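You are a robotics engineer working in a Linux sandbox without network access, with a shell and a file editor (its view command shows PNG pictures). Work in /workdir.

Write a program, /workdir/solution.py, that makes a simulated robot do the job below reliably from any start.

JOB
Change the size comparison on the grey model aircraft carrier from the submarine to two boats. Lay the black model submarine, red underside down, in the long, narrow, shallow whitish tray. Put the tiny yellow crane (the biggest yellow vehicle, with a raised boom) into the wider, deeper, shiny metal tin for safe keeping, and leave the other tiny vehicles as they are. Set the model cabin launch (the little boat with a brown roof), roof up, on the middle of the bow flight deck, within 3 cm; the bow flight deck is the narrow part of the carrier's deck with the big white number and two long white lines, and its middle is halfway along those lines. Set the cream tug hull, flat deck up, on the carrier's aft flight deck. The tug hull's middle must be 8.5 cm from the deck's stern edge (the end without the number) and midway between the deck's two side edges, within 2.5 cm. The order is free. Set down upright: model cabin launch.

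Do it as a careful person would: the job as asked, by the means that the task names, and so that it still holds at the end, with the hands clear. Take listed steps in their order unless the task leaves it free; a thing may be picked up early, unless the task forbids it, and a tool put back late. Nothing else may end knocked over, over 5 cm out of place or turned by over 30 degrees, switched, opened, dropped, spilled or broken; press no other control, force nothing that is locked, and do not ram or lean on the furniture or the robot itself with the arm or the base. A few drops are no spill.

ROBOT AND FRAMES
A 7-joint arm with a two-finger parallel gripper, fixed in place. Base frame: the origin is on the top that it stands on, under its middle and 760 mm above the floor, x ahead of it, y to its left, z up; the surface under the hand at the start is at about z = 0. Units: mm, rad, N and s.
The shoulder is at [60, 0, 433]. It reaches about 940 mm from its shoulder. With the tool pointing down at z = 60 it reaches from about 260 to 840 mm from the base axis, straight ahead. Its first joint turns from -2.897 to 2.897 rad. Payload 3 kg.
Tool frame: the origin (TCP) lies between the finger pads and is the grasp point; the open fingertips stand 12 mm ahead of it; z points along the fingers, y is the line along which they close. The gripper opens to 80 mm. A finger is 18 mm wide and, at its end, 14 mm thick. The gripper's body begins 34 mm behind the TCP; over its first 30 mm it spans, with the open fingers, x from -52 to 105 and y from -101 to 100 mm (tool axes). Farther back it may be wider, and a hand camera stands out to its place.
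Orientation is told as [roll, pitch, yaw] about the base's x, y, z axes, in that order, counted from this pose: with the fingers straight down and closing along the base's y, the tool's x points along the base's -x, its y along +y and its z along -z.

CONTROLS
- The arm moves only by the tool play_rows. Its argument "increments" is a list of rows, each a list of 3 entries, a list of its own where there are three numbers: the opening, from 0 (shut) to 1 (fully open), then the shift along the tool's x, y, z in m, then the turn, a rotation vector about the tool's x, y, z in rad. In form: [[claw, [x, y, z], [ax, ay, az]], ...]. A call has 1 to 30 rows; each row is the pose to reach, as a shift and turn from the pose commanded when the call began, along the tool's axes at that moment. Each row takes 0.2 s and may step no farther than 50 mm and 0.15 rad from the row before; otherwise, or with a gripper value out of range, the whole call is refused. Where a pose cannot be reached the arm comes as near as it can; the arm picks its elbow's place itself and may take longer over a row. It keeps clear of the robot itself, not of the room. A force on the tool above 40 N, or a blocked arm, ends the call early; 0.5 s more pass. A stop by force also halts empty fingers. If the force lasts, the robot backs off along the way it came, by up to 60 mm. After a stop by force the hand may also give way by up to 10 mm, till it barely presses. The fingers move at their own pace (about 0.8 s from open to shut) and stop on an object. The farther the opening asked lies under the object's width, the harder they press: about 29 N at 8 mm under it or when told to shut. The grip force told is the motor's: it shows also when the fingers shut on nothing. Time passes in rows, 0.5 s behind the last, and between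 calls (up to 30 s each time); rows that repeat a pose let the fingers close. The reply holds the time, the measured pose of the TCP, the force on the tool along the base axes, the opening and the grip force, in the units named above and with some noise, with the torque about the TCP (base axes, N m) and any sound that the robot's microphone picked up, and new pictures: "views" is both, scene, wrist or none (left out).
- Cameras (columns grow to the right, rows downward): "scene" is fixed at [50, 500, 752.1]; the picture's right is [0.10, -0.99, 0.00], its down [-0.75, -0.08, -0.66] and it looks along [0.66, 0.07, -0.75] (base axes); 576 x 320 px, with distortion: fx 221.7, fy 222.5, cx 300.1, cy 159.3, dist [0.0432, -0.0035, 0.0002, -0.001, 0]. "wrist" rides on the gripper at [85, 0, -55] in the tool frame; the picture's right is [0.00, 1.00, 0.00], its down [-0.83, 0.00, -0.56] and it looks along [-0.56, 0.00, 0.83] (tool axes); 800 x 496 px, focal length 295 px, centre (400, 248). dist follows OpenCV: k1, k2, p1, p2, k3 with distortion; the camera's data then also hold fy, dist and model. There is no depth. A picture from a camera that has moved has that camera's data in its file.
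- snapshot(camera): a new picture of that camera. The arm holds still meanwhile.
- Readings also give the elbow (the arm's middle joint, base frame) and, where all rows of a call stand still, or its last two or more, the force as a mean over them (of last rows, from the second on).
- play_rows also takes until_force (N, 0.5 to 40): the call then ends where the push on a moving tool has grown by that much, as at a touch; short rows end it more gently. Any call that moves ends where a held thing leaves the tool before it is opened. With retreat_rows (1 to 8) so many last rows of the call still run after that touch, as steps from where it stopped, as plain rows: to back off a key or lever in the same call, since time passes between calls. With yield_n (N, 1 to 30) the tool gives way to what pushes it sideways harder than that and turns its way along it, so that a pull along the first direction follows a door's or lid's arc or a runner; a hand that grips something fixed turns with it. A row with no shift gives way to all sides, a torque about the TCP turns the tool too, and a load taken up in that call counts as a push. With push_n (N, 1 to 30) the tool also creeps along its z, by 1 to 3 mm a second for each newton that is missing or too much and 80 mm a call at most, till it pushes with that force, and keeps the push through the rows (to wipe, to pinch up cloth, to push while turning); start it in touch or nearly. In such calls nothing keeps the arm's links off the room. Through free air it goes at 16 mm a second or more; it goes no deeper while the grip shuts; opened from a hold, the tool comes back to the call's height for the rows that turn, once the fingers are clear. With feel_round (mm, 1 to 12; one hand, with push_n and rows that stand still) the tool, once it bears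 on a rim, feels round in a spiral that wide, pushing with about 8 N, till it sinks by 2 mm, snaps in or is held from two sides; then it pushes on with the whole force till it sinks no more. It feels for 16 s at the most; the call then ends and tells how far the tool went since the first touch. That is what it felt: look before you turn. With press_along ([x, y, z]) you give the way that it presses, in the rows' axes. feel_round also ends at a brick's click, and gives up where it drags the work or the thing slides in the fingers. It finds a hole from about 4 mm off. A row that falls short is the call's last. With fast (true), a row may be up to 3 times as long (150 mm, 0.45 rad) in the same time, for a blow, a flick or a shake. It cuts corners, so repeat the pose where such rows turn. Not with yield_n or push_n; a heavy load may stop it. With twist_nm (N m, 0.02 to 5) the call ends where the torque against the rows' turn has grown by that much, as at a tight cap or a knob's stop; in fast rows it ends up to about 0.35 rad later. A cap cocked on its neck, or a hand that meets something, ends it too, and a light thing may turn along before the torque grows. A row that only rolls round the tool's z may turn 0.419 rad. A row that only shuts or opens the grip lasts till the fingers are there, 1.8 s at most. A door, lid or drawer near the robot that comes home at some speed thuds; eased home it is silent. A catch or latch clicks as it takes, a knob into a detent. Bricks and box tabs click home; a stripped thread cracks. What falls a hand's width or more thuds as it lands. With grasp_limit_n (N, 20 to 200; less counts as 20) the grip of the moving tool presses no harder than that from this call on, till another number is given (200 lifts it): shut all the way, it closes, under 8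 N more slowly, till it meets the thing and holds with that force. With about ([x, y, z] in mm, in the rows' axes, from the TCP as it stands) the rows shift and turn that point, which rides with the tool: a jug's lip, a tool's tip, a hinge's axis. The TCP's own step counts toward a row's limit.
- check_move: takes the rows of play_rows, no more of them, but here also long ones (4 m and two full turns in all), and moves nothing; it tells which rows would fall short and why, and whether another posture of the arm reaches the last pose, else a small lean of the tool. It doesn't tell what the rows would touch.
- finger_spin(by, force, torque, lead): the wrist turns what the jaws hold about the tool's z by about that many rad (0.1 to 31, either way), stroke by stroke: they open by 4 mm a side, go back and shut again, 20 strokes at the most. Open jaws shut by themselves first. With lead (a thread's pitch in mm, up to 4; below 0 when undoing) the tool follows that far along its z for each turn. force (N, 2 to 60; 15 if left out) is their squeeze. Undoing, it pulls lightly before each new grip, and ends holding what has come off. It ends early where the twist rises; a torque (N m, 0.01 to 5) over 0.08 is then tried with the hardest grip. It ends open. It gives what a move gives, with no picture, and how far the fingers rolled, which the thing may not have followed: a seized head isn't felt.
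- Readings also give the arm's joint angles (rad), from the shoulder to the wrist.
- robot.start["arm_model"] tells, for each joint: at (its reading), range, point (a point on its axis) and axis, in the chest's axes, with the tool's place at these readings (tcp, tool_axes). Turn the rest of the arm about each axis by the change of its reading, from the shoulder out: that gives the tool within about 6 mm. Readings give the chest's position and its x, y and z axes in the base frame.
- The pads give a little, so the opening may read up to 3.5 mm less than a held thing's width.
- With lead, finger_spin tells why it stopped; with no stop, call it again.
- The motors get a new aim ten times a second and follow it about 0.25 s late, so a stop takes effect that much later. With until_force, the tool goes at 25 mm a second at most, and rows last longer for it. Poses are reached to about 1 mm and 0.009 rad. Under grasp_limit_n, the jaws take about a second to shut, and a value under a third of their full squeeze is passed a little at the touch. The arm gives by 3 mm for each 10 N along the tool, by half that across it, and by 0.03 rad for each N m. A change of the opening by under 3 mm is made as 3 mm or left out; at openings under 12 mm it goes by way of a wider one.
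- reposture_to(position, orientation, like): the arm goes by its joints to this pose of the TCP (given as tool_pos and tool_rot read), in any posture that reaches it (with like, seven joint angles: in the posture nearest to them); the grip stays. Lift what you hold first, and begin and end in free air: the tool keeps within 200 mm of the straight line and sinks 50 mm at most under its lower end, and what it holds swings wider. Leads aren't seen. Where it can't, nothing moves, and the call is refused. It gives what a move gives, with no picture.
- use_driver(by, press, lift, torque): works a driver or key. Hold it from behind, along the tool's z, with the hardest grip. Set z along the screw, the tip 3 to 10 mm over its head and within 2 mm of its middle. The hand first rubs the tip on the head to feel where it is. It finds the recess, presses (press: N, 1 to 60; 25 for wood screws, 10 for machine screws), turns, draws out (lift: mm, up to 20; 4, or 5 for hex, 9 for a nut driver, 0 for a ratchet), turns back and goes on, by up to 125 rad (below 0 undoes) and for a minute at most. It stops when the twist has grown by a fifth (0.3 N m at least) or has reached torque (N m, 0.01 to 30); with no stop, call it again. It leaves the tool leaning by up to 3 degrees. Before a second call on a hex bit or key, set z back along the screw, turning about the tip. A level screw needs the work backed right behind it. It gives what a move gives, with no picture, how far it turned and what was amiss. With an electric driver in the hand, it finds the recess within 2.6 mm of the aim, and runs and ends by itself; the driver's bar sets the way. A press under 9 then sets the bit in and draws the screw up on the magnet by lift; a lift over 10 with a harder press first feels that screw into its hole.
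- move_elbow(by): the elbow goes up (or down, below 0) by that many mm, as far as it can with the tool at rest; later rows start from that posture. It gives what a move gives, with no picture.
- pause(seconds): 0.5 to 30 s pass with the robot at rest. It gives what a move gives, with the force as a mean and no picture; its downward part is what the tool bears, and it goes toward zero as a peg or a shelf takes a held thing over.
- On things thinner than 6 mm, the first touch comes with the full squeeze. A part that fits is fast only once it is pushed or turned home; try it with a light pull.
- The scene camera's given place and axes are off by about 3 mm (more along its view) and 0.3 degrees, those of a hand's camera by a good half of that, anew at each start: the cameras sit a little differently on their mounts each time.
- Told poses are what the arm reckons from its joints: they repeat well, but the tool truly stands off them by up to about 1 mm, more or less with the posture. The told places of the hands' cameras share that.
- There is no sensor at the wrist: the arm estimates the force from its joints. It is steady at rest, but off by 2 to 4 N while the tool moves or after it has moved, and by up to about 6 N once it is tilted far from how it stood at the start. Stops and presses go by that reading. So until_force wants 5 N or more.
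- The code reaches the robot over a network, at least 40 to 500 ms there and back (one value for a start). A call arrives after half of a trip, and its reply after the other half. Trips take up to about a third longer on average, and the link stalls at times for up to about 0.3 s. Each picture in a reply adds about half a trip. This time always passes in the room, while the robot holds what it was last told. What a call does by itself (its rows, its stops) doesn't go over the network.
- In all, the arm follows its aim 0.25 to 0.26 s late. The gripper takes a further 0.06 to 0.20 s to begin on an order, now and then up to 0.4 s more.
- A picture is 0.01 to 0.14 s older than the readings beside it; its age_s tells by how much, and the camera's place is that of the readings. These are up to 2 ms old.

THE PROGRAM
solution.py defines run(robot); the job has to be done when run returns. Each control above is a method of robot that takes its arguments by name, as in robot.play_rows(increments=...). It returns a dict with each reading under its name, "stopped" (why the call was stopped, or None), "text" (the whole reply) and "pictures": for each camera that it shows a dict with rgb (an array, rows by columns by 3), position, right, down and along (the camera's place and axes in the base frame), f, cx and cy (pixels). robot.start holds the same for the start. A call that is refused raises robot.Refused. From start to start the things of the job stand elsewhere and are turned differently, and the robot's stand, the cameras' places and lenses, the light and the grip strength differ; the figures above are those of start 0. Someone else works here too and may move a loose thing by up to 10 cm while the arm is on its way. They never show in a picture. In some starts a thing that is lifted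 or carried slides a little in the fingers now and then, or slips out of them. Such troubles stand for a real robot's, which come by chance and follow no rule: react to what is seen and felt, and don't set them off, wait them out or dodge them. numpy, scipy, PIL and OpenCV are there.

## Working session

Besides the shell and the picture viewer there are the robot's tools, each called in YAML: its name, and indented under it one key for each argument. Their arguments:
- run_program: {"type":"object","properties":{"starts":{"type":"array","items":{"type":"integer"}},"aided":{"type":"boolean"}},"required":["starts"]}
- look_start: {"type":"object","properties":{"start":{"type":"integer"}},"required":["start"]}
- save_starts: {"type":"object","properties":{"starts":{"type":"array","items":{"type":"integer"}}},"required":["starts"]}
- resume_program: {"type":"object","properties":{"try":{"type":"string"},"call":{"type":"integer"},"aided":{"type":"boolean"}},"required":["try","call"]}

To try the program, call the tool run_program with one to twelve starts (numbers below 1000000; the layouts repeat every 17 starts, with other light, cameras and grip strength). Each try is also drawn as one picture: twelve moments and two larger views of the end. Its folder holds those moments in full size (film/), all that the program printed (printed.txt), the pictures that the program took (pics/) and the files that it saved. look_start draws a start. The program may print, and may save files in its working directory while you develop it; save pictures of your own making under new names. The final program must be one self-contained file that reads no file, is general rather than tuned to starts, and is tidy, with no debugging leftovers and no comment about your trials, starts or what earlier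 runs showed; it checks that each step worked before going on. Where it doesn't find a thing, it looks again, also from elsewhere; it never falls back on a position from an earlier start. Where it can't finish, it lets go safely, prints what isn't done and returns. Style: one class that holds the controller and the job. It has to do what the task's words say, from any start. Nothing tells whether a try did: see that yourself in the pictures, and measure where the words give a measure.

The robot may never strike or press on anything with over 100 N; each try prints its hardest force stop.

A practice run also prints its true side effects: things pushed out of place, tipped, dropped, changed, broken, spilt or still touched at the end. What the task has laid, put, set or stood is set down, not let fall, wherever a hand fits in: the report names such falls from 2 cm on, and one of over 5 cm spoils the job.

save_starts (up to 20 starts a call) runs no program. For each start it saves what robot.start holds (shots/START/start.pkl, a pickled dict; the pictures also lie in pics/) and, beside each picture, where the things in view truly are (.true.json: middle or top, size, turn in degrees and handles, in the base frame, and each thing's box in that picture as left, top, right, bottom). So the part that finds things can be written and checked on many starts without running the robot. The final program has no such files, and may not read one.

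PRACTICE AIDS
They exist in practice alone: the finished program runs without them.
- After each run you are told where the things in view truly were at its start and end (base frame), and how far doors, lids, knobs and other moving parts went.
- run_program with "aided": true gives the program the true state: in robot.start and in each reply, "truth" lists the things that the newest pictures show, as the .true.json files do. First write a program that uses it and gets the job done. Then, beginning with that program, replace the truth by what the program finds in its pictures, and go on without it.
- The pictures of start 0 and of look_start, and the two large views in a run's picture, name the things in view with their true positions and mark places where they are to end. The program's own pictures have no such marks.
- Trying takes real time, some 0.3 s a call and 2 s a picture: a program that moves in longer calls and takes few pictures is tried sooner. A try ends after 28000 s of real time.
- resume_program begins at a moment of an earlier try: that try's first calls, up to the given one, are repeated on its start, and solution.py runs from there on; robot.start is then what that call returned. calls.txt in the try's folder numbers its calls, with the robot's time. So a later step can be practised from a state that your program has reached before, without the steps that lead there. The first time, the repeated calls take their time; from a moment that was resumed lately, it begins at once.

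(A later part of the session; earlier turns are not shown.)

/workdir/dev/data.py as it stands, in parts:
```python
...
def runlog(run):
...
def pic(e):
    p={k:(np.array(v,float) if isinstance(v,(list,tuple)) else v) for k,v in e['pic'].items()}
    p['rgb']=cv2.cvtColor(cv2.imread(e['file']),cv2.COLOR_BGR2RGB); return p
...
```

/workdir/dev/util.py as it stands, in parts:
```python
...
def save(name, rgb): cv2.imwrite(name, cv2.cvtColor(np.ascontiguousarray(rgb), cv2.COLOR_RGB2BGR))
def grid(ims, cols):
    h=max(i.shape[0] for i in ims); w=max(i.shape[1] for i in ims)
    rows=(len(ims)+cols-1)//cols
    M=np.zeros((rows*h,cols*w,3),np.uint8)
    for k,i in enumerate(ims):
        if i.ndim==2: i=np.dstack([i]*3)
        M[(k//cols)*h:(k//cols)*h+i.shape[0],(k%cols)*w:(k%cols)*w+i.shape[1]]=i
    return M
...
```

```bash
cd /workdir; cat dev/eyes.py; echo ------; cat dev/t6.py; echo ------; cat dev/t3.py; echo ------; cat dev/data.py
```

```text
import cv2
import numpy as np
from scipy.ndimage import map_coordinates, maximum_filter
from scipy.spatial.transform import Rotation

DOWN = np.diag([-1.0, 1.0, -1.0])
CAMERA_AT = np.array([85.0, 0.0, -55.0])
CAMERA_AXES = np.array([[0.0, 1.0, 0.0], [-0.827, 0.0, -0.562], [-0.562, 0.0, 0.827]])
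TINTS = {'bright': (1 / 3, 1 / 3, 1 / 3), 'dark': (-1 / 3, -1 / 3, -1 / 3), 'blue': (-1, 0, 1), 'red': (1, -1, 0), 'yellow': (0.3, 0.7, -1), 'any': (0, 0, 0)}

def wrap(a): return (a + np.pi) % (2 * np.pi) - np.pi
def turn_z(a):
    c, s = np.cos(a), np.sin(a)
    return np.array([[c, -s, 0], [s, c, 0], [0, 0, 1.0]])
def placed(place, points):
    R = turn_z(place[3])
    if len(place) > 4:
        c, s = np.cos(place[4]), np.sin(place[4])
        points = (np.asarray(points, float) - [0, 0, 8.8]) @ np.array([[1, 0, 0], [0, c, s], [0, -s, c]]) + [0, 0, 8.8]
    return np.asarray(points, float) @ R.T + place[:3]
def box(x0, x1, y0, y1, z0, z1): return np.array([[x, y, z] for x in (x0, x1) for y in (y0, y1) for z in (z0, z1)], float)
def rim(a, b, r, z):
    return np.array([[sx * (a - r + r * np.cos(t)), sy * (b - r + r * np.sin(t)), z] for sx in (1, -1) for sy in (1, -1) for t in np.radians([0, 30, 60, 90])])
def stripe(x0, y0, x1, y1, w):
    return np.array([[x0, y0 - w / 2, 0], [x1, y1 - w / 2, 0], [x1, y1 + w / 2, 0], [x0, y0 + w / 2, 0]], float)
def mirrored(side): return np.array([[x, s * y, z] for x, y, z in side for s in (1, -1)], float)
def spindle(profile, z): return np.array([[x, r * np.cos(a), z + r * np.sin(a)] for x, r in profile for a in np.arange(24) * np.pi / 12])

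DECK = [(-279, 30), (-276, -28), (-250, -36), (-240, -43), (-200, -52), (-157, -54), (-155, -77), (103, -85), (148, -49), (285, -37), (285, -5), (267, -1),
        (120, 18), (106, 60), (58, 62), (18, 52), (-208, 52), (-213, 35), (-243, 30)]
HULL = [(-68, 1), (-59, 3.2), (-49, 6), (-41, 7.8), (-32, 8.8), (55, 8.8), (63, 7.5), (70, 4.8), (75, 0.5)]
LOOKS = {
    'deck': [('blue', 1, np.c_[DECK, np.zeros(len(DECK))])],
    'carrier': [('bright', 1, stripe(*s)) for s in [(102, 5.4, 229, 3.3, 3.8), (104, -41, 245, -30.1, 3.8), (-253, -12.2, -125, -13, 3.2), (-125, -13, 104, 28.9, 3.4),
        (-242, -18.7, -125, -21.7, 3.2), (-125, -21.3, 107, 23.5, 3.4), (-268, 0, -126, 1.3, 3), (-126, 1.3, 100, 46, 3), (-118, 21, 55, 49.4, 3.2), (-122, 26.6, -50, 38.3, 3.2), (-98, 48, -45, 44.3, 3)]]
        + [('bright', 1, np.array([[-279, 30, 0], [-276.5, -27, 0], [-273.5, -27, 0], [-276, 30, 0.]]))],
    'tray': [('bright', 1, rim(90, 28, 7, 14))],
    'tin': [('any', 1, rim(65, 45, 10, 28))],
    'tug': [('bright', 1, mirrored([(-51, 5, 14), (-46, 9, 14), (-40, 13.5, 14), (-32, 16.8, 14), (-22, 18, 14), (20, 18, 14), (30, 16.8, 15), (40, 12.3, 17), (47, 6, 19), (50.5, 0, 20)]))],
    'launch': [('red', 1, box(-12, 12, -7.5, 7.5, 22, 22))],
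    'submarine': [('dark', 1, spindle(HULL, 8.8)), ('red', 1, box(-63, -56, -12, 12, 8.8, 8.8))],
}
HULL_POINTS = spindle(HULL, 8.8)
PAINT = {
    'submarine': [('dark', HULL_POINTS[HULL_POINTS[:, 2] > 8.79]), ('red', HULL_POINTS[HULL_POINTS[:, 2] < 8.81]),
                  ('dark', box(30, 43, -1.8, 1.8, 17.6, 25)), ('bright', box(30.5, 41, -0.8, 0.8, 25, 34))],
    'crane': [('yellow', box(-7, 7, -3, 3, 1, 5)), ('yellow', box(-9.5, -3, -2.4, 2.4, 4, 9)), ('yellow', box(1, 6, -2, 2, 5, 13)),
              ('yellow', np.vstack([box(3.5, 7, -1.6, 1.6, 13, 13), box(7.5, 9.5, -1.4, 1.4, 20, 20)]))],
}

def view_of(pic, offset=np.zeros(3), opening=80):
    axes = np.array([pic['right'], pic['down'], pic['along']], float)
    tool = axes.T @ CAMERA_AXES
    eye = np.array(pic['position'], float)
    v = dict(log=cv2.GaussianBlur(np.log(pic['rgb'].astype(np.float32) + 25), (0, 0), 0.7), rgb=pic['rgb'], axes=axes, eye=eye + tool @ offset, f=pic['f'],
             centre=np.array([pic['cx'], pic['cy']]) - 0.5, tool=tool, tcp=eye - tool @ CAMERA_AT)
    free = np.zeros(pic['rgb'].shape[:2], np.uint8); free[2:-22, 2:-2] = 1
    h = opening / 2
    for side in (1, -1):
        for part in (box(-9, 10, h - 1, h + 16, -8, 13), np.vstack([box(-9, 10, h + 8, h + 17, -7, -6), box(-11, 12, h + 3, h + 29, -40, -22)])):
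            cv2.fillConvexPoly(free, cv2.convexHull(project(v, part * [1, side, 1] @ tool.T + v['tcp']).round().astype(np.int32)), 0)
    v['free'] = cv2.erode(free, np.ones((5, 5), np.uint8))
    return v
def project(v, points):
    c = (points - v['eye']) @ v['axes'].T
    return c[..., :2] / np.maximum(c[..., 2:], 1.0) * v['f'] + v['centre']
def sample(image, uv):
    flat = uv.reshape(-1, uv.shape[-2], 2).astype(np.float32)
    return cv2.remap(image, flat, None, cv2.INTER_LINEAR).reshape(uv.shape[:-1] + image.shape[2:])

def outline(parts, place, v, gap):
    out = []
    for tint, weight, pts in parts:
        uv = project(v, placed(place, pts))
        order = np.arange(len(pts)) if tint == 'blue' else cv2.convexHull(uv.astype(np.float32), returnPoints=False)[:, 0]
        if cv2.contourArea(uv[order].astype(np.float32), oriented=True) < 0: order = order[::-1]
        pts, uv = pts[np.r_[order, order[0]]], uv[np.r_[order, order[0]]]
        step = np.diff(uv, axis=0); length = np.linalg.norm(step, axis=1) + 1e-9
        s = np.r_[0, np.cumsum(length)]; n = int(np.clip(s[-1] / gap, 12, 400))
        at = (np.arange(n) + 0.5) * s[-1] / n; i = np.searchsorted(s, at) - 1
        out.append(np.c_[pts[i] + (pts[i + 1] - pts[i]) * ((at - s[i]) / length[i])[:, None], step[i, ::-1] * [1, -1] / length[i, None], np.tile(TINTS[tint] + (weight,), (n, 1))])
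    out = np.vstack(out)
    return out[:, :3], out[:, 3:5], out[:, 5:8], out[:, 8]

def edges_near(v, uv, normal, tint, reach):
    s = np.arange(-reach - 1, reach + 1.01, 0.5)
    line = uv[:, None] + s[:, None] * normal[:, None]
    profile = sample(v['log'], line)
    drop = profile[:, :-2] - profile[:, 2:]
    drop = np.einsum('nsc,nc->ns', drop, tint) if tint.any() else np.sqrt(np.mean(drop ** 2, 2))
    peak = (drop[:, 1:-1] >= drop[:, :-2]) & (drop[:, 1:-1] >= drop[:, 2:])
    merit = np.where(peak, np.sqrt(np.maximum(drop[:, 1:-1], 0)), 0) * np.exp(-0.5 * (s[2:-2] / reach) ** 2)
    k = merit.argmax(1) + 1; i = np.arange(len(k))
    a, b, c = drop[i, k - 1], drop[i, k], drop[i, k + 1]
    shift = s[k + 1] + 0.5 * np.clip(0.5 * (a - c) / np.minimum(a - 2 * b + c, -1e-6), -0.5, 0.5)
    seen = sample(v['free'], uv[None])[0] > 0
    return shift, np.where(merit.max(1) > 0, b * b / (b * b + 0.025 ** 2), 0) * seen, seen

def fit(parts, place, views, reaches=(8, 5, 3, 2, 2), free=(0, 1, 3)):
    place = np.array(place, float); unit = np.array([1, 1, 1, 0.02, 0.1])
    for reach in reaches:
        J, shift, weight, seen, base = [], [], [], [], []
        for v in views:
            pts, normal, tint, w = outline(parts, place, v, 3)
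            uv = project(v, placed(place, pts))
            d, strength, ok = edges_near(v, uv, normal, tint, reach)
            J.append(np.stack([((project(v, placed(place + np.eye(len(place))[k] * unit[k] * 0.1, pts)) - uv) * normal).sum(1) * 10 for k in free], 1))
            shift.append(d); weight.append(w * strength); seen.append(w * ok); base.append(w)
        J, shift, weight, seen, base = map(np.concatenate, (J, shift, weight, seen, base))
        x = np.zeros(len(free))
        for scale in (1, 0.6, 0.35, 0.35):
            w = weight / (1 + ((shift - J @ x) / (scale * reach)) ** 2) ** 2
            x = np.linalg.solve(J.T @ (J * w[:, None]) + 0.02 * np.eye(len(free)), J.T @ (w * shift))
        place[list(free)] += x * unit[list(free)]
    agree = weight * np.exp(-0.5 * ((shift - J @ x) / 0.8) ** 2)
    return place, agree.sum() / max(seen.sum(), 1), seen.sum() * len(views) / base.sum()

SEAMS = [np.linspace((9, 49.45, 10), (9, 49.7, -4), 14), np.linspace((7, 48.0, -5.7), (-7, 48.0, -5.7), 14)]
def calibrate(pic):
    v = view_of(pic); v.update(axes=CAMERA_AXES, free=np.ones_like(v['free']))
    seams = [(s * [1, side, 1], side) for s in SEAMS for side in (1, -1)]
    pts = np.vstack([s for s, _ in seams]); offset = np.zeros(3)
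    for reach in (24, 12, 5, 3):
        v['eye'] = CAMERA_AT + offset
        uv = project(v, pts)
        t = uv[13::14] - uv[::14]; normal = np.repeat(t[:, ::-1] * [1, -1] / np.linalg.norm(t, axis=1)[:, None] * np.array([side for _, side in seams])[:, None], 14, 0)
        d, w0, _ = edges_near(v, uv, normal, np.tile(TINTS['dark'], (len(pts), 1)), reach)
        J = np.stack([((project(v, pts - e) - uv) * normal).sum(1) * 10 for e in np.eye(3) * 0.1], 1)
        x = np.zeros(3)
        for scale in (1, 0.5, 0.3, 0.2):
            w = w0 / (1 + ((d - J @ x) / (scale * reach)) ** 2) ** 2
            x = np.linalg.solve(J.T @ (J * w[:, None]) + 0.02 * np.eye(3), J.T @ (w * d))
        offset += x
    return offset, np.median(np.abs(d - J @ x))

SIG = 0.04
def rectified(v, origin, shape, res, z):
    ys, xs = np.mgrid[:shape[0], :shape[1]] * res
    uv = project(v, np.stack([xs + origin[0], ys + origin[1], np.full(shape, z)], -1)).astype(np.float32)
    detail = res * v['f'] / abs(v['eye'][2] - z)
    log = cv2.GaussianBlur(v['log'], (0, 0), max(0.5 * detail, 0.3))
    return cv2.remap(log, uv, None, cv2.INTER_LINEAR), cv2.erode(cv2.remap(v['free'], uv, None, cv2.INTER_NEAREST), np.ones((3, 3), np.uint8))

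def candidates(parts, views, z, low, high, res, count=6, turns=2 * np.pi, signed=True):
    above = dict(eye=np.array([0, 0, 1e5]), axes=np.diag([1.0, 1.0, -1.0]), f=1e5 / res, centre=np.zeros(2))
    pts, normal, tint, _ = outline(parts, np.zeros(4), above, 1)
    keep = np.all(tint == tint[0], axis=1); pts, normal = pts[keep], normal[keep]
    shape = tuple(np.ceil((np.array(high) - low) / res).astype(int)[::-1])
    field, count_seen = np.zeros(shape + (2,), np.float32), np.zeros(shape, np.float32)
    for v in views:
        log, free = rectified(v, low, shape, res, z + np.median(pts[:, 2]))
        gy, gx = np.gradient(cv2.GaussianBlur(log, (0, 0), 0.7), axis=(0, 1)); g = -(gx + 1j * gy)
        g = g @ tint[0] if signed else np.mean(g * g, 2)
        g *= free / (np.hypot(np.abs(g), SIG) if signed else np.abs(g) + SIG ** 2)
        field += np.dstack([g.real, g.imag]); count_seen += free
    field /= np.maximum(count_seen, 1)[..., None]
    r = int(np.linalg.norm(pts[:, :2], axis=1).max() / res) + 2
    best, best_yaw = np.full(shape, -1, np.float32), np.zeros(shape)
    for yaw in np.linspace(0, turns, int(turns * r / 2) + 4, endpoint=False):
        R = turn_z(yaw)[:2, :2]; ij = np.round(pts[:, :2] @ R.T / res).astype(int) + r
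        kernel = np.zeros((2 * r + 1, 2 * r + 1, 2), np.float32); n = (normal @ R.T @ [1, 1j]) ** (1 if signed else 2); np.add.at(kernel, (ij[:, 1], ij[:, 0]), np.c_[n.real, n.imag] / len(pts))
        score = sum(cv2.filter2D(field[..., k], -1, kernel[..., k], borderType=cv2.BORDER_CONSTANT) for k in (0, 1))
        best_yaw[score > best] = yaw; best = np.maximum(best, score)
    ys, xs = np.nonzero((best == maximum_filter(best, 7)) & (best > 0.1))
    return [(np.array([low[0] + xs[k] * res, low[1] + ys[k] * res, z, best_yaw[ys[k], xs[k]]]), best[ys[k], xs[k]]) for k in np.argsort(-best[ys, xs])[:count]]

def likeness(name, place, v, margin=12):
    """Returns a function that tells how well the thing, painted at a place, covers the pixels of its colours."""
    uv = project(v, placed(place[:4], box(-75, 75, -26, 26, 0, 34) if name == 'submarine' else box(-20, 20, -20, 20, 0, 21)))
    lo = np.floor(uv.min(0)); size = tuple((2 * np.clip(uv.max(0) - lo, 4, 500)).astype(int).tolist())
    M = np.c_[2 * np.eye(2), -2 * lo]
    log = cv2.warpAffine(v['log'], M, size, flags=cv2.INTER_LINEAR); free = cv2.warpAffine(v['free'], M, size, flags=cv2.INTER_NEAREST)
    level = {k: log @ np.float32(t) for k, t in TINTS.items()}
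    if not free.any(): return lambda p: (0.0, 0.0)
    if name == 'crane':
        maps = {'yellow': np.tanh((level['yellow'] - np.median(level['yellow'][free > 0]) - 0.45) / 0.2)}
    else:
        hull = np.median(sample(v['log'], project(v, placed(place[:4], np.linspace((-30, 0, 8.8), (25, 0, 8.8), 20)))[None])[0], 0)
        red = np.tanh((level['red'] - min(hull @ TINTS['red'], 0.1) - 0.22) / 0.1); dark = np.tanh((level['dark'] - hull @ TINTS['dark'] + 0.45) / 0.15)
        maps = {'red': red, 'dark': np.minimum(dark, -red), 'bright': np.minimum(-dark, 0.5)}
    tints = list(maps); stack = np.stack([np.zeros_like(log[..., 0])] + [maps[t] * free for t in tints])
    scale = (np.linalg.norm(v['eye'] - place[:3]) / v['f'] / 2) ** 2
    def score(p):
        label = np.zeros(stack.shape[1:], np.uint8)
        parts = [(t, placed(p, pts)) for t, pts in PAINT[name]]
        for t, pts in sorted(parts, key=lambda part: -np.linalg.norm(part[1].mean(0) - v['eye'])):
            cv2.fillConvexPoly(label, cv2.convexHull(np.round((project(v, pts) - lo) * 32).astype(np.int32)), 1 + tints.index(t), shift=4)
        i, j = np.nonzero(label)
        return stack[label[i, j], i, j].sum() * scale, free[i, j].sum() * scale
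    return score

def climb(score, place, steps):
    best = score(place)
    for size in (1, 0.5, 0.25):
        for _ in range(8):
            tries = [place + sign * size * step for step in steps for sign in (1, -1)]
            scores = [score(p) for p in tries]
            if max(scores) <= best: break
            place, best = tries[int(np.argmax(scores))], max(scores)
    return place, best

def draw(v, parts, place, r=None, s=3, col=(0, 255, 0), im=None):
    pts = outline(parts, place, v, 3)[0]; uv = project(v, placed(place, pts))
    c = (uv.min(0) + uv.max(0)) / 2; r = r or (uv.max(0) - uv.min(0)).max() / 2 + 15; s = 200 / r
    im = cv2.warpAffine(v['rgb'] // np.where(v['free'] > 0, 1, 2).astype(np.uint8)[..., None], np.array([[s, 0, s * (r - c[0])], [0, s, s * (r - c[1])]]), (400, 400), flags=cv2.INTER_CUBIC)
    for p in (uv - c + r) * s: cv2.circle(im, tuple(np.round(p).astype(int).tolist()), 1, col, -1)
    return im
------
from t3 import *
def crane_score(place,views):
    fs=[likeness('crane',place,v) for v in views]
    def total(p):
        r=np.array([f(p) for f in fs]); return r[:,0].sum()/len(fs)
    return total,fs
STEPS=[np.array(s,float) for s in ([2,0,0,0],[0,2,0,0],[0,0,0,.3])]
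def crane_find(views,z,centre,radius):
    v=views[0]; low=centre[:2]-radius; res=.7; n=int(2*radius/res)
    log,free=rectified(v,low,(n,n),res,z+6); y=log@np.float32(TINTS['yellow']); r=log@np.float32(TINTS['red'])
    m=cv2.morphologyEx(((y>0.5)&(r<0.3*y)&(free>0)).astype(np.uint8),cv2.MORPH_OPEN,np.ones((5,5),np.uint8))
    k,lab,st,cen=cv2.connectedComponentsWithStats(m); out=[]
    for i in range(1,k):
        xy=low+cen[i]*res
        if not 20<st[i,4]*res*res<600 or cv2.pointPolygonTest(np.float32(placed(car,np.c_[DECK,np.zeros(len(DECK))])[:,:2]),tuple(xy.tolist()),False)<0: continue
        f,fs=crane_score(np.r_[xy,z,0],views)
        starts=sorted((np.r_[xy,z,a] for a in np.arange(12)*np.pi/6),key=f)[-3:]
        p,s=max((climb(f,p,STEPS) for p in starts),key=lambda r:r[1])
        r_=np.array([g(p) for g in fs]); out.append((s,r_[:,0].sum()/r_[:,1].sum(),p))
    return sorted(out,key=lambda r:-r[0])
if 'crane' in sys.argv:
  for run in RUNS[4:]:
    L=runlog(run); off,q=calibrate(pic(L[1])); car=true_place(L[3]['truth'],'carrier'); print(run[9:],end=': ')
    for tags in (['look_carrier'],['look_carrier','survey'],['hover_crane'],['near_crane','hover_crane']):
        if not views(L,tags[0],off): continue
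        V=[views(L,t,off)[-1 if t!='survey' else 1] for t in tags]; t=true_place([e for e in L if e['tag']==tags[0]][-1]['truth'],'crane')
        R=crane_find(V,82,t,130); s,ra,p=R[0]
        print('%d/%.2f e%.1f %d° (%d/%.2f)'%(s,ra,np.linalg.norm((p-t)[:2]),np.degrees(wrap(p[3]-t[3])),*(R[1][:2] if len(R)>1 else (0,0))),end=' | ')
    print()
if 'roll' in sys.argv:
  for run in RUNS:
    L=runlog(run); off,q=calibrate(pic(L[1])); print(run[2]+run[9:],end=': ')
    for tag in ('look_carrier','hover_submarine','near_submarine','after_submarine','end_table','lost2_submarine'):
        es=[e for e in L if e['tag']==tag]
        if not es: continue
        e=es[-1]; v=view_of(pic(e),off,e['state']['gripper_width']); t=true_place(e['truth'],'submarine'); t[2]=82 if t[2]>40 else 4*(tag in('after_submarine','end_table'))
        p,sc,seen=fit(LOOKS['submarine'],t,[v]); f=likeness('submarine',p,v); A=np.arange(-130,131,4); S=np.array([f(np.r_[p,np.radians(a)]) for a in A]); k=S[:,0].argmax()
        print('%s %d/%d e%d p%d'%(tag[0],A[k],e['truth']['model submarine']['tilt'],sc*100,100*S[k,0]/max(S[k,1],1)),end=' | ')
    print()
------
from data import *; from eyes import *; from util import save, grid
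import sys,time
np.set_printoptions(suppress=True, linewidth=200, precision=2)
def views(L,tag,off): return [view_of(pic(e),off,e['state']['gripper_width']) for e in L if e['tag']==tag]
if __name__=='__main__':
  for name,z,res,turns in [('deck',82,7,2*np.pi),('tray',0,2,np.pi),('tin',0,2,np.pi),('tug',0,2.5,2*np.pi),('launch',0,1.8,np.pi)]:
    if name not in sys.argv: continue
    print(name); t0=time.time()
    for run in RUNS[4:]:
        L=runlog(run); off,q=calibrate(pic(L[1])); V=views(L,'survey',off)
        t=true_place(L[2]['truth'],'carrier' if name=='deck' else name)
        C=candidates(LOOKS[name],V,z,(50,-650),(1100,950),res,6,turns,name not in ('tray','tin')); good=[];bad=[]
        for p,s in C:
            p2,sc,seen=fit(LOOKS[name],p,V,(10,6,3,2) if name=='deck' else (4,3,2))
            if name=='deck': p2,sc,seen=fit(LOOKS['carrier'],p2,V,(3,2,2))
            (good if np.linalg.norm(p2[:2]-t[:2])<12 else bad).append((round(float(s)*100),round(sc*100),int(np.linalg.norm((p2-t)[:2])),round(np.degrees(wrap((p2[3]-t[3])*2*np.pi/turns)))))
        print(run[9:]+':',*(good[0] if good else 'X'),'/',*(max(bad,key=lambda b:b[0]+b[1])[:3] if bad else ''),end=' | ')
    print('time',(time.time()-t0)/len(RUNS[4:]))
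------
import pickle, glob, json, cv2, numpy as np, os
def runlog(run):
    d='/workdir/runs/'+run
    log=pickle.load(open(d+'/log.pkl','rb'))
    files=sorted(glob.glob(d+'/pics/*_wrist.json'))
    meta=[json.load(open(f)) for f in files]
    k=0
    for e in log:
        pos=np.array(e['pic']['position'])
        for j in range(k,len(files)):
            if np.abs(np.array(meta[j]['position'])-pos).max()<0.11 and not files[j].endswith('000_wrist.json'):
                e['file']=files[j][:-5]+'.png'; k=j+1; break
        e['run']=run
    return log
def pic(e):
    p={k:(np.array(v,float) if isinstance(v,(list,tuple)) else v) for k,v in e['pic'].items()}
    p['rgb']=cv2.cvtColor(cv2.imread(e['file']),cv2.COLOR_BGR2RGB); return p
RUNS=sorted(os.path.basename(os.path.dirname(f)) for f in glob.glob('/workdir/runs/00[5-9]_*/log.pkl')+glob.glob('/workdir/runs/0[1-9]*/log.pkl'))
NAMES = {'submarine': 'model submarine', 'crane': 'tiny crash crane', 'launch': 'model cabin launch', 'tug': 'tug hull', 'tray': 'weighing tray', 'tin': 'offcut tin'}
def tz(a):
    c,s=np.cos(a),np.sin(a); return np.array([[c,-s,0],[s,c,0],[0,0,1.]])
def true_place(T,name):
    if name == 'carrier':
        t = T['aft flight deck/top']; yaw = np.radians(t['yaw'] + 180)
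        return np.r_[np.array(t['top'])+tz(yaw)@[189, 2, 0], yaw]
    if name == 'tray':
        t = T['weighing tray/top']; return np.r_[t['top'][:2], 0, np.radians(t['yaw'])]
    t = T[NAMES[name]]
    yaw = np.radians(t['yaw'] + {'submarine': 180, 'tug': 180, 'crane': 180 + 27}.get(name, 0))
    return np.r_[t['centre'][:2], t['foot_top_z'][0], yaw]
```

View /workdir/start0/pics/000_scene.png

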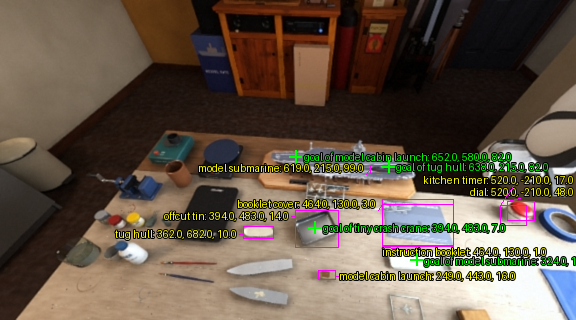

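```bash
cd /workdir; ls runs; cat dev/util.py; cat dev/plantest.py dev/plantest_mock.py dev/mc.py; cat runs/007_start18/say.txt | cut -c1-220; cat runs/007_start18/calls.txt | head -40
```

```text
002_start0
003_start0
004_start0
005_start0
005_start1
005_start2
005_start8
006_start0
006_start1
006_start14
006_start15
006_start2
006_start3
006_start5
006_start8
007_start14
007_start15
007_start18
007_start21
007_start23
007_start24
007_start26
007_start27
007_start28
007_start29
007_start30
007_start33
import pickle, glob, json, cv2, numpy as np
def load(p): return pickle.load(open(p,'rb'))
def save(name, rgb): cv2.imwrite(name, cv2.cvtColor(np.ascontiguousarray(rgb), cv2.COLOR_RGB2BGR))
def grid(ims, cols):
    h=max(i.shape[0] for i in ims); w=max(i.shape[1] for i in ims)
    rows=(len(ims)+cols-1)//cols
    M=np.zeros((rows*h,cols*w,3),np.uint8)
    for k,i in enumerate(ims):
        if i.ndim==2: i=np.dstack([i]*3)
        M[(k//cols)*h:(k//cols)*h+i.shape[0],(k%cols)*w:(k%cols)*w+i.shape[1]]=i
    return M
def proj(pic,P):
    d=np.asarray(P,float)-np.asarray(pic['position'])
    z=d@np.asarray(pic['along'])
    return np.stack([pic['cx']+pic['f']*(d@np.asarray(pic['right']))/z, pic['cy']+pic['f']*(d@np.asarray(pic['down']))/z],-1)
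def crop(pic,P,r=100,s=3):
    u,v=proj(pic,P)
    M=np.array([[s,0,s*(r-u)],[0,s,s*(r-v)]])
    return cv2.warpAffine(pic['rgb'],M,(int(2*r*s),int(2*r*s)),flags=cv2.INTER_CUBIC)
def ortho(pic,z,origin,yaw,xr,yr,res):
    """columns: local x; rows: local y decreasing (seen from above)"""
    xs=np.arange(xr[0],xr[1],res); ys=np.arange(yr[1],yr[0],-res)
    X,Y=np.meshgrid(xs,ys); c,s=np.cos(yaw),np.sin(yaw)
    P=np.stack([origin[0]+c*X-s*Y,origin[1]+s*X+c*Y,np.full_like(X,z,dtype=float)],-1)
    uv=(proj(pic,P)-0.5).astype(np.float32)
    return cv2.remap(pic['rgb'],uv[...,0],uv[...,1],cv2.INTER_CUBIC)
def ticks(im,xr,yr,res,step):
    im=im.copy()
    for x in np.arange(np.ceil(xr[0]/step)*step,xr[1],step):
        u=int(round((x-xr[0])/res))
        for y in np.arange(np.ceil(yr[0]/step)*step,yr[1],step):
            v=int(round((yr[1]-y)/res)); cv2.circle(im,(u,v),1,(255,0,255),-1)
        cv2.putText(im,str(int(x)),(u-10,12),0,0.4,(0,255,0),1)
    for y in np.arange(np.ceil(yr[0]/step)*step,yr[1],step):
        v=int(round((yr[1]-y)/res)); cv2.putText(im,str(int(y)),(0,v+4),0,0.4,(0,255,0),1)
    return im
import sys, json, pickle, numpy as np
import aided as A
np.set_printoptions(suppress=True, linewidth=200)
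class Mock:
    def __init__(s, n): s.start = pickle.load(open(f'/workdir/shots/{n}/start.pkl','rb'))
    def check_move(s, increments): return {'text':'ok'}
extra={6:[dict(name='model cabin launch',centre=[240,330,16],yaw=-90,size=1,foot_top_z=[0,31])]}
for n in range(17):
    r=Mock(n); j=A.Job(r)
    for c in ('scene','wrist'): j.note({'truth':json.load(open(f'/workdir/shots/{n}/pics/000_{c}.true.json'))['things']})
    j.note({'truth':extra.get(n)})
    j.places={k:j.true_place(k) for k in A.SOLIDS if k in ('carrier',) or A.NAMES[k] in j.truth or k=='tray'}
    out=[]; j.say=lambda *a: out.append(a)
    for name,dest in (('submarine','tray'),('crane','tin'),('launch','carrier'),('tug','carrier')):
        if name not in j.places: continue
        for d in (dest,'bench',dest):
            try:
                g,goal,how=j.plan(name,d); o=out[-2]
                if o[1]>8 or o[2]>15 or d=='bench': print(n,name,d,o[1],o[2],how[0][:2],round(how[1]),how[2],'goal',(A.turn_z(-j.places['carrier'][3])@(goal[:3]-j.places['carrier'][:3])).round()[:2],round(np.degrees(A.wrap(goal[3]-j.places['carrier'][3]))),out[-3][-1])
                j.places[name]=goal
                if d==dest: break
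            except A.Trouble: print(n,name,d,'NO PLAN')
import json, pickle, aided as A
class Mock:
    def __init__(s, n): s.start = pickle.load(open(f'/workdir/shots/{n}/start.pkl','rb'))
    def check_move(s, increments): return {'text':'ok'}
def make(n):
    r=Mock(n); j=A.Job(r); j.say=lambda *a: None
    for c in ('scene','wrist'): j.note({'truth':json.load(open(f'/workdir/shots/{n}/pics/000_{c}.true.json'))['things']})
    j.places={k:j.true_place(k) for k in A.SOLIDS if k in ('carrier',) or A.NAMES[k] in j.truth or k=='tray'}
    return j
import sys, json, pickle, numpy as np
import aided as A
from plantest_mock import *
np.set_printoptions(suppress=True, linewidth=200)
for n in (0,8):
    j=make(n); c=j.places['carrier']; base=dict(j.places)
    for name,dest,spots in (('submarine','tray',[(-103,-24,-6),(-139,-21,-1),(-95,-10,5),(-90,20,0),(-100,40,0),(-160,-35,0)]),('crane','tin',[(-84,-5,25),(-84,-25,25),(-105,-25,25),(-66,-28,25),(-30,-55,25),(-20,-65,25),(-36,-40,25),(55,0,25),(60,25,25),(20,-60,25)])):
        for x,y,a in spots:
            j.places=dict(base)
            if name=='crane': j.places['submarine']=np.r_[j.places['tray'][:2],4,j.places['tray'][3]]
            j.places[name]=np.r_[A.placed(c,[x,y,0]),c[3]+np.radians(a)]
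            out=[]; j.say=lambda *a: out.append(a)
            for d in (dest,'bench'):
                try:
                    g,goal,how=j.plan(name,d); o=out[-2]; print(n,name,x,y,d,o[1],o[2],how[0][:2],round(how[1]),how[2]); break
                except A.Trouble: print(n,name,x,y,d,'NO PLAN')
  16.9 plan submarine tray 13 cpu 0.4
  16.9   option 2.2 0 ((6.0, 0, 4.5, 17.5, 34.0, 0), 0, 0) [618.69 170.99  98.5    0.     0.     1.62] [320.31 167.99  20.5    0.     0.     1.52]
  16.9 check every row is in reach 
  29.5    inhand closed [ 6.   0.9 -1. ] dyaw -179.7 tilt 0 w 17.5 F 20.2 [0.1, -0.3, 1.1]
  31.5    inhand lifted [ 5.8  0.7 -0.6] dyaw -179.7 tilt 1 w 17.5 F 19.5 [-0.9, 0.2, 0.1]
  34.9    inhand over [ 6.9  0.5 -1.1] dyaw -180.0 tilt 0 w 17.5 F 19.8 [0.2, -0.7, -0.3]
  36.8    inhand low [ 6.5 -0.5 -1.9] dyaw -179.5 tilt 0 w 17.5 F 20.2 [-0.6, 1.0, -0.9]
  39.6 set err [-0.429 -0.209  0.1   -0.003  0.    -0.003]
  39.6    inhand set [ 5.8  0.4 -1.9] dyaw -179.5 tilt 0 w 17.5 F 20.6 [0.9, 0.3, 1.1]
  41.2    inhand eased [ 6.8 -0.6 -0.8] dyaw -179.5 tilt 3 w 17.7 F 10.4 [0.9, 0.2, 1.3]
  42.7    inhand out [ 6.8 -0.6 -0.7] dyaw -179.5 tilt 3 w 17.7 F 10.5 [-0.8, -0.8, -0.3]
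  44.0    inhand open [ 5.9 -0.2  8.3] dyaw -179.5 tilt 3 w 29.6 F 0.2 [-0.5, -1.3, -0.9]
  46.5 result submarine {'name': 'model submarine', 'centre': [320.0, 162.0, 21.0], 'size': [150.0, 24.0, 34.0], 'yaw': -93.0, 'tilt': 3, 'foot_top_z': [3.0, 39.0]} goal [320.  162.    4.    1.5]
  49.5 plan crane tin 14 cpu 0.1
  49.5   option 1.8 0 ((-1.0, 0, 2.5, 6.0, 24.0, 0), 3.141592653589793, 0) [623.45 337.11  96.5    0.     0.    -1.1 ] [389.73 454.32  18.5    0.     0.    -0.75]
  49.5 check every row is in reach 
  64.6    inhand closed [2.2 0.3 4.6] dyaw -25.0 tilt 0 w 6.5 F 20.1 [-0.4, -0.5, -0.8]
  66.6    inhand lifted [2.1 0.2 4. ] dyaw -25.0 tilt 0 w 6.5 F 19.9 [0.3, 0.6, -0.6]
  69.9    inhand over [ 1.7 -0.1  3.4] dyaw -24.8 tilt 0 w 6.5 F 20.3 [1.2, -0.4, -0.6]
  71.7    inhand low [1.7 0.1 4.2] dyaw -24.8 tilt 0 w 6.5 F 20.5 [0.2, 0.2, 0.3]
  74.5 set err [-0.234 -0.206  0.5    0.002  0.     0.005]
  74.5    inhand set [ 2.  -0.5  4.1] dyaw -25.3 tilt 0 w 6.5 F 19.9 [-0.4, 0.1, -0.4]
  75.8    inhand open [2.6 0.1 5.4] dyaw -25.3 tilt 0 w 18.4 F 0.0 [0.6, 1.4, -0.1]
  78.3 result crane {'name': 'tiny crash crane', 'centre': [388.0, 456.0, 14.0], 'size': [17.0, 13.0, 21.0], 'yaw': -68.0, 'tilt': 0, 'foot_top_z': [4.0, 25.0]} goal [389.  455.    4.    2.4]
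  78.3 plan launch carrier 12 cpu 0.7
  78.3   option 58.4 11 ((-4.5, 90, 15.5, 24.0, 34.0, 50), 3.141592653589793, -10) [238.   163.5   27.88   0.    -0.17   3.14] [652.   524.5  109.88   0.    -0.17   0.  ]
  78.3 check every row is in reach 
  97.5    inhand closed [ 2.2  3.5 11.3] dyaw 90.4 tilt 0 w 19.4 F 20.2 [-0.5, -0.5, 0.0]
  99.5    inhand lifted [ 1.7  3.  11.4] dyaw 90.4 tilt 0 w 19.4 F 20.3 [-0.5, 0.1, -1.3]
 110.7    inhand over [ 2.8  3.7 12.3] dyaw 90.3 tilt 0 w 19.4 F 19.9 [-0.3, 0.5, -0.4]
 112.8    inhand low [ 3.5  3.3 16.3] dyaw 89.8 tilt 1 w 19.0 F 20.2 [-0.2, 0.6, -0.1]
 116.0 STOPPED stopped in row 9: the force on the tool changed by as much as was asked; the commanded pose now lies on the row's line, as far along as the tool got [652.3, 524.9, 114.3] [-0.2, 0.3, 0.8] 19.0 stopped in r
 116.0 set err [ 0.1    0.4    4.8    0.    -0.002  0.002]
 116.0    inhand set [ 3.1  4.  16. ] dyaw 90.3 tilt 1 w 19.0 F 20.5 [-0.2, 0.3, 0.8]
 117.3    inhand open [ 3.4  3.5 15.6] dyaw 90.3 tilt 0 w 31.0 F 0.0 [-0.6, 0.3, 0.2]
 119.8 result launch {'name': 'model cabin launch', 'centre': [651.0, 528.0, 98.0], 'size': [53.0, 20.0, 31.0], 'yaw': 90.0, 'tilt': 0, 'foot_top_z': [82.0, 113.0]} goal [652.  529.   82.    1.6]
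 119.8 plan tug carrier 19 cpu 0.1
 119.8   option 0.1 0 ((0.0, 0, 2.5, 36.0, 54.0, 0), 0, 0) [355.   587.    14.5    0.     0.     1.66] [637.   164.    96.5    0.     0.     1.57]
 119.8 check every row is in reach 
 131.7    inhand closed [0.2 0.3 5.2] dyaw 179.9 tilt 0 w 34.8 F 20.2 [0.0, -1.2, 3.5]
 133.7    inhand lifted [0.5 0.9 4.8] dyaw 179.9 tilt 0 w 34.8 F 20.3 [-0.3, 0.3, -1.6]
 138.8    inhand over [0.4 0.7 5.6] dyaw -179.8 tilt 0 w 34.8 F 19.4 [0.4, 0.6, 0.0]
 140.8    inhand low [-0.4  0.2  4.8] dyaw -179.4 tilt 0 w 34.8 F 20.0 [0.2, 0.2, -0.3]
 143.6 set err [-0.016 -0.373  1.    -0.002  0.007 -0.004]
 143.6    inhand set [-0.2  0.3  5.2] dyaw -179.9 tilt 0 w 34.8 F 20.1 [0.0, -0.1, 0.0]
 144.9    inhand open [-0.2  0.3  6.2] dyaw -179.9 tilt 0 w 46.7 F 0.0 [0.0, -0.1, 0.2]
 147.4 result tug {'name': 'tug hull', 'centre': [637.0, 164.0, 92.0], 'size': [100.0, 36.0, 20.0], 'yaw': -90.0, 'tilt': 0, 'foot_top_z': [82.0, 102.0]} goal [637.  164.   82.    1.6]
1 2.8 s play_rows
2 3.0 s snapshot
3 6.2 s play_rows
4 6.4 s snapshot
5 9.5 s play_rows
6 9.7 s snapshot
7 13.8 s play_rows
8 14.0 s snapshot
9 16.9 s play_rows
10 17.1 s snapshot
11 17.8 s check_move
12 22.5 s play_rows
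13 22.7 s snapshot
14 24.6 s play_rows
15 24.8 s snapshot
16 27.1 s play_rows
17 28.2 s play_rows
18 29.5 s play_rows
19 29.7 s snapshot
20 31.5 s play_rows
21 31.7 s snapshot
22 34.9 s play_rows
23 35.1 s snapshot
24 36.8 s play_rows
25 37.0 s snapshot
26 39.6 s play_rows
27 41.2 s play_rows
28 42.7 s play_rows
29 44.0 s play_rows
30 46.5 s play_rows
31 46.7 s snapshot
32 49.5 s play_rows
33 49.8 s snapshot
34 50.2 s check_move
35 56.1 s play_rows
36 57.5 s play_rows
37 57.7 s snapshot
38 59.5 s play_rows
39 59.7 s snapshot
40 62.0 s play_rows
```

```bash
cd /workdir/dev; cat > v1.py <<'E'
from data import *; from util import *
L=runlog('007_start21')
print([e['tag'] for e in L])
ims=[pic(e)['rgb'] for e in L if e['tag'] in ('survey','look_carrier','hover_submarine','near_crane')][:6]
save('/tmp/a.png',grid(ims,2))
E
python v1.py
```

```text
['survey', 'survey', 'survey', 'look_carrier', 'look_tray', 'hover_submarine', 'near_submarine', 'closed_submarine', 'lifted_submarine', 'over_submarine', 'low_submarine', 'after_submarine', 'look_tin', 'hover_crane', 'near_crane', 'closed_crane', 'lifted_crane', 'over_crane', 'low_crane', 'after_crane', 'hover_launch', 'near_launch', 'closed_launch', 'lifted_launch', 'over_launch', 'low_launch', 'after_launch', 'hover_tug', 'near_tug', 'closed_tug', 'lifted_tug', 'over_tug', 'low_tug', 'after_tug', 'end_carrier', 'end_table']
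```

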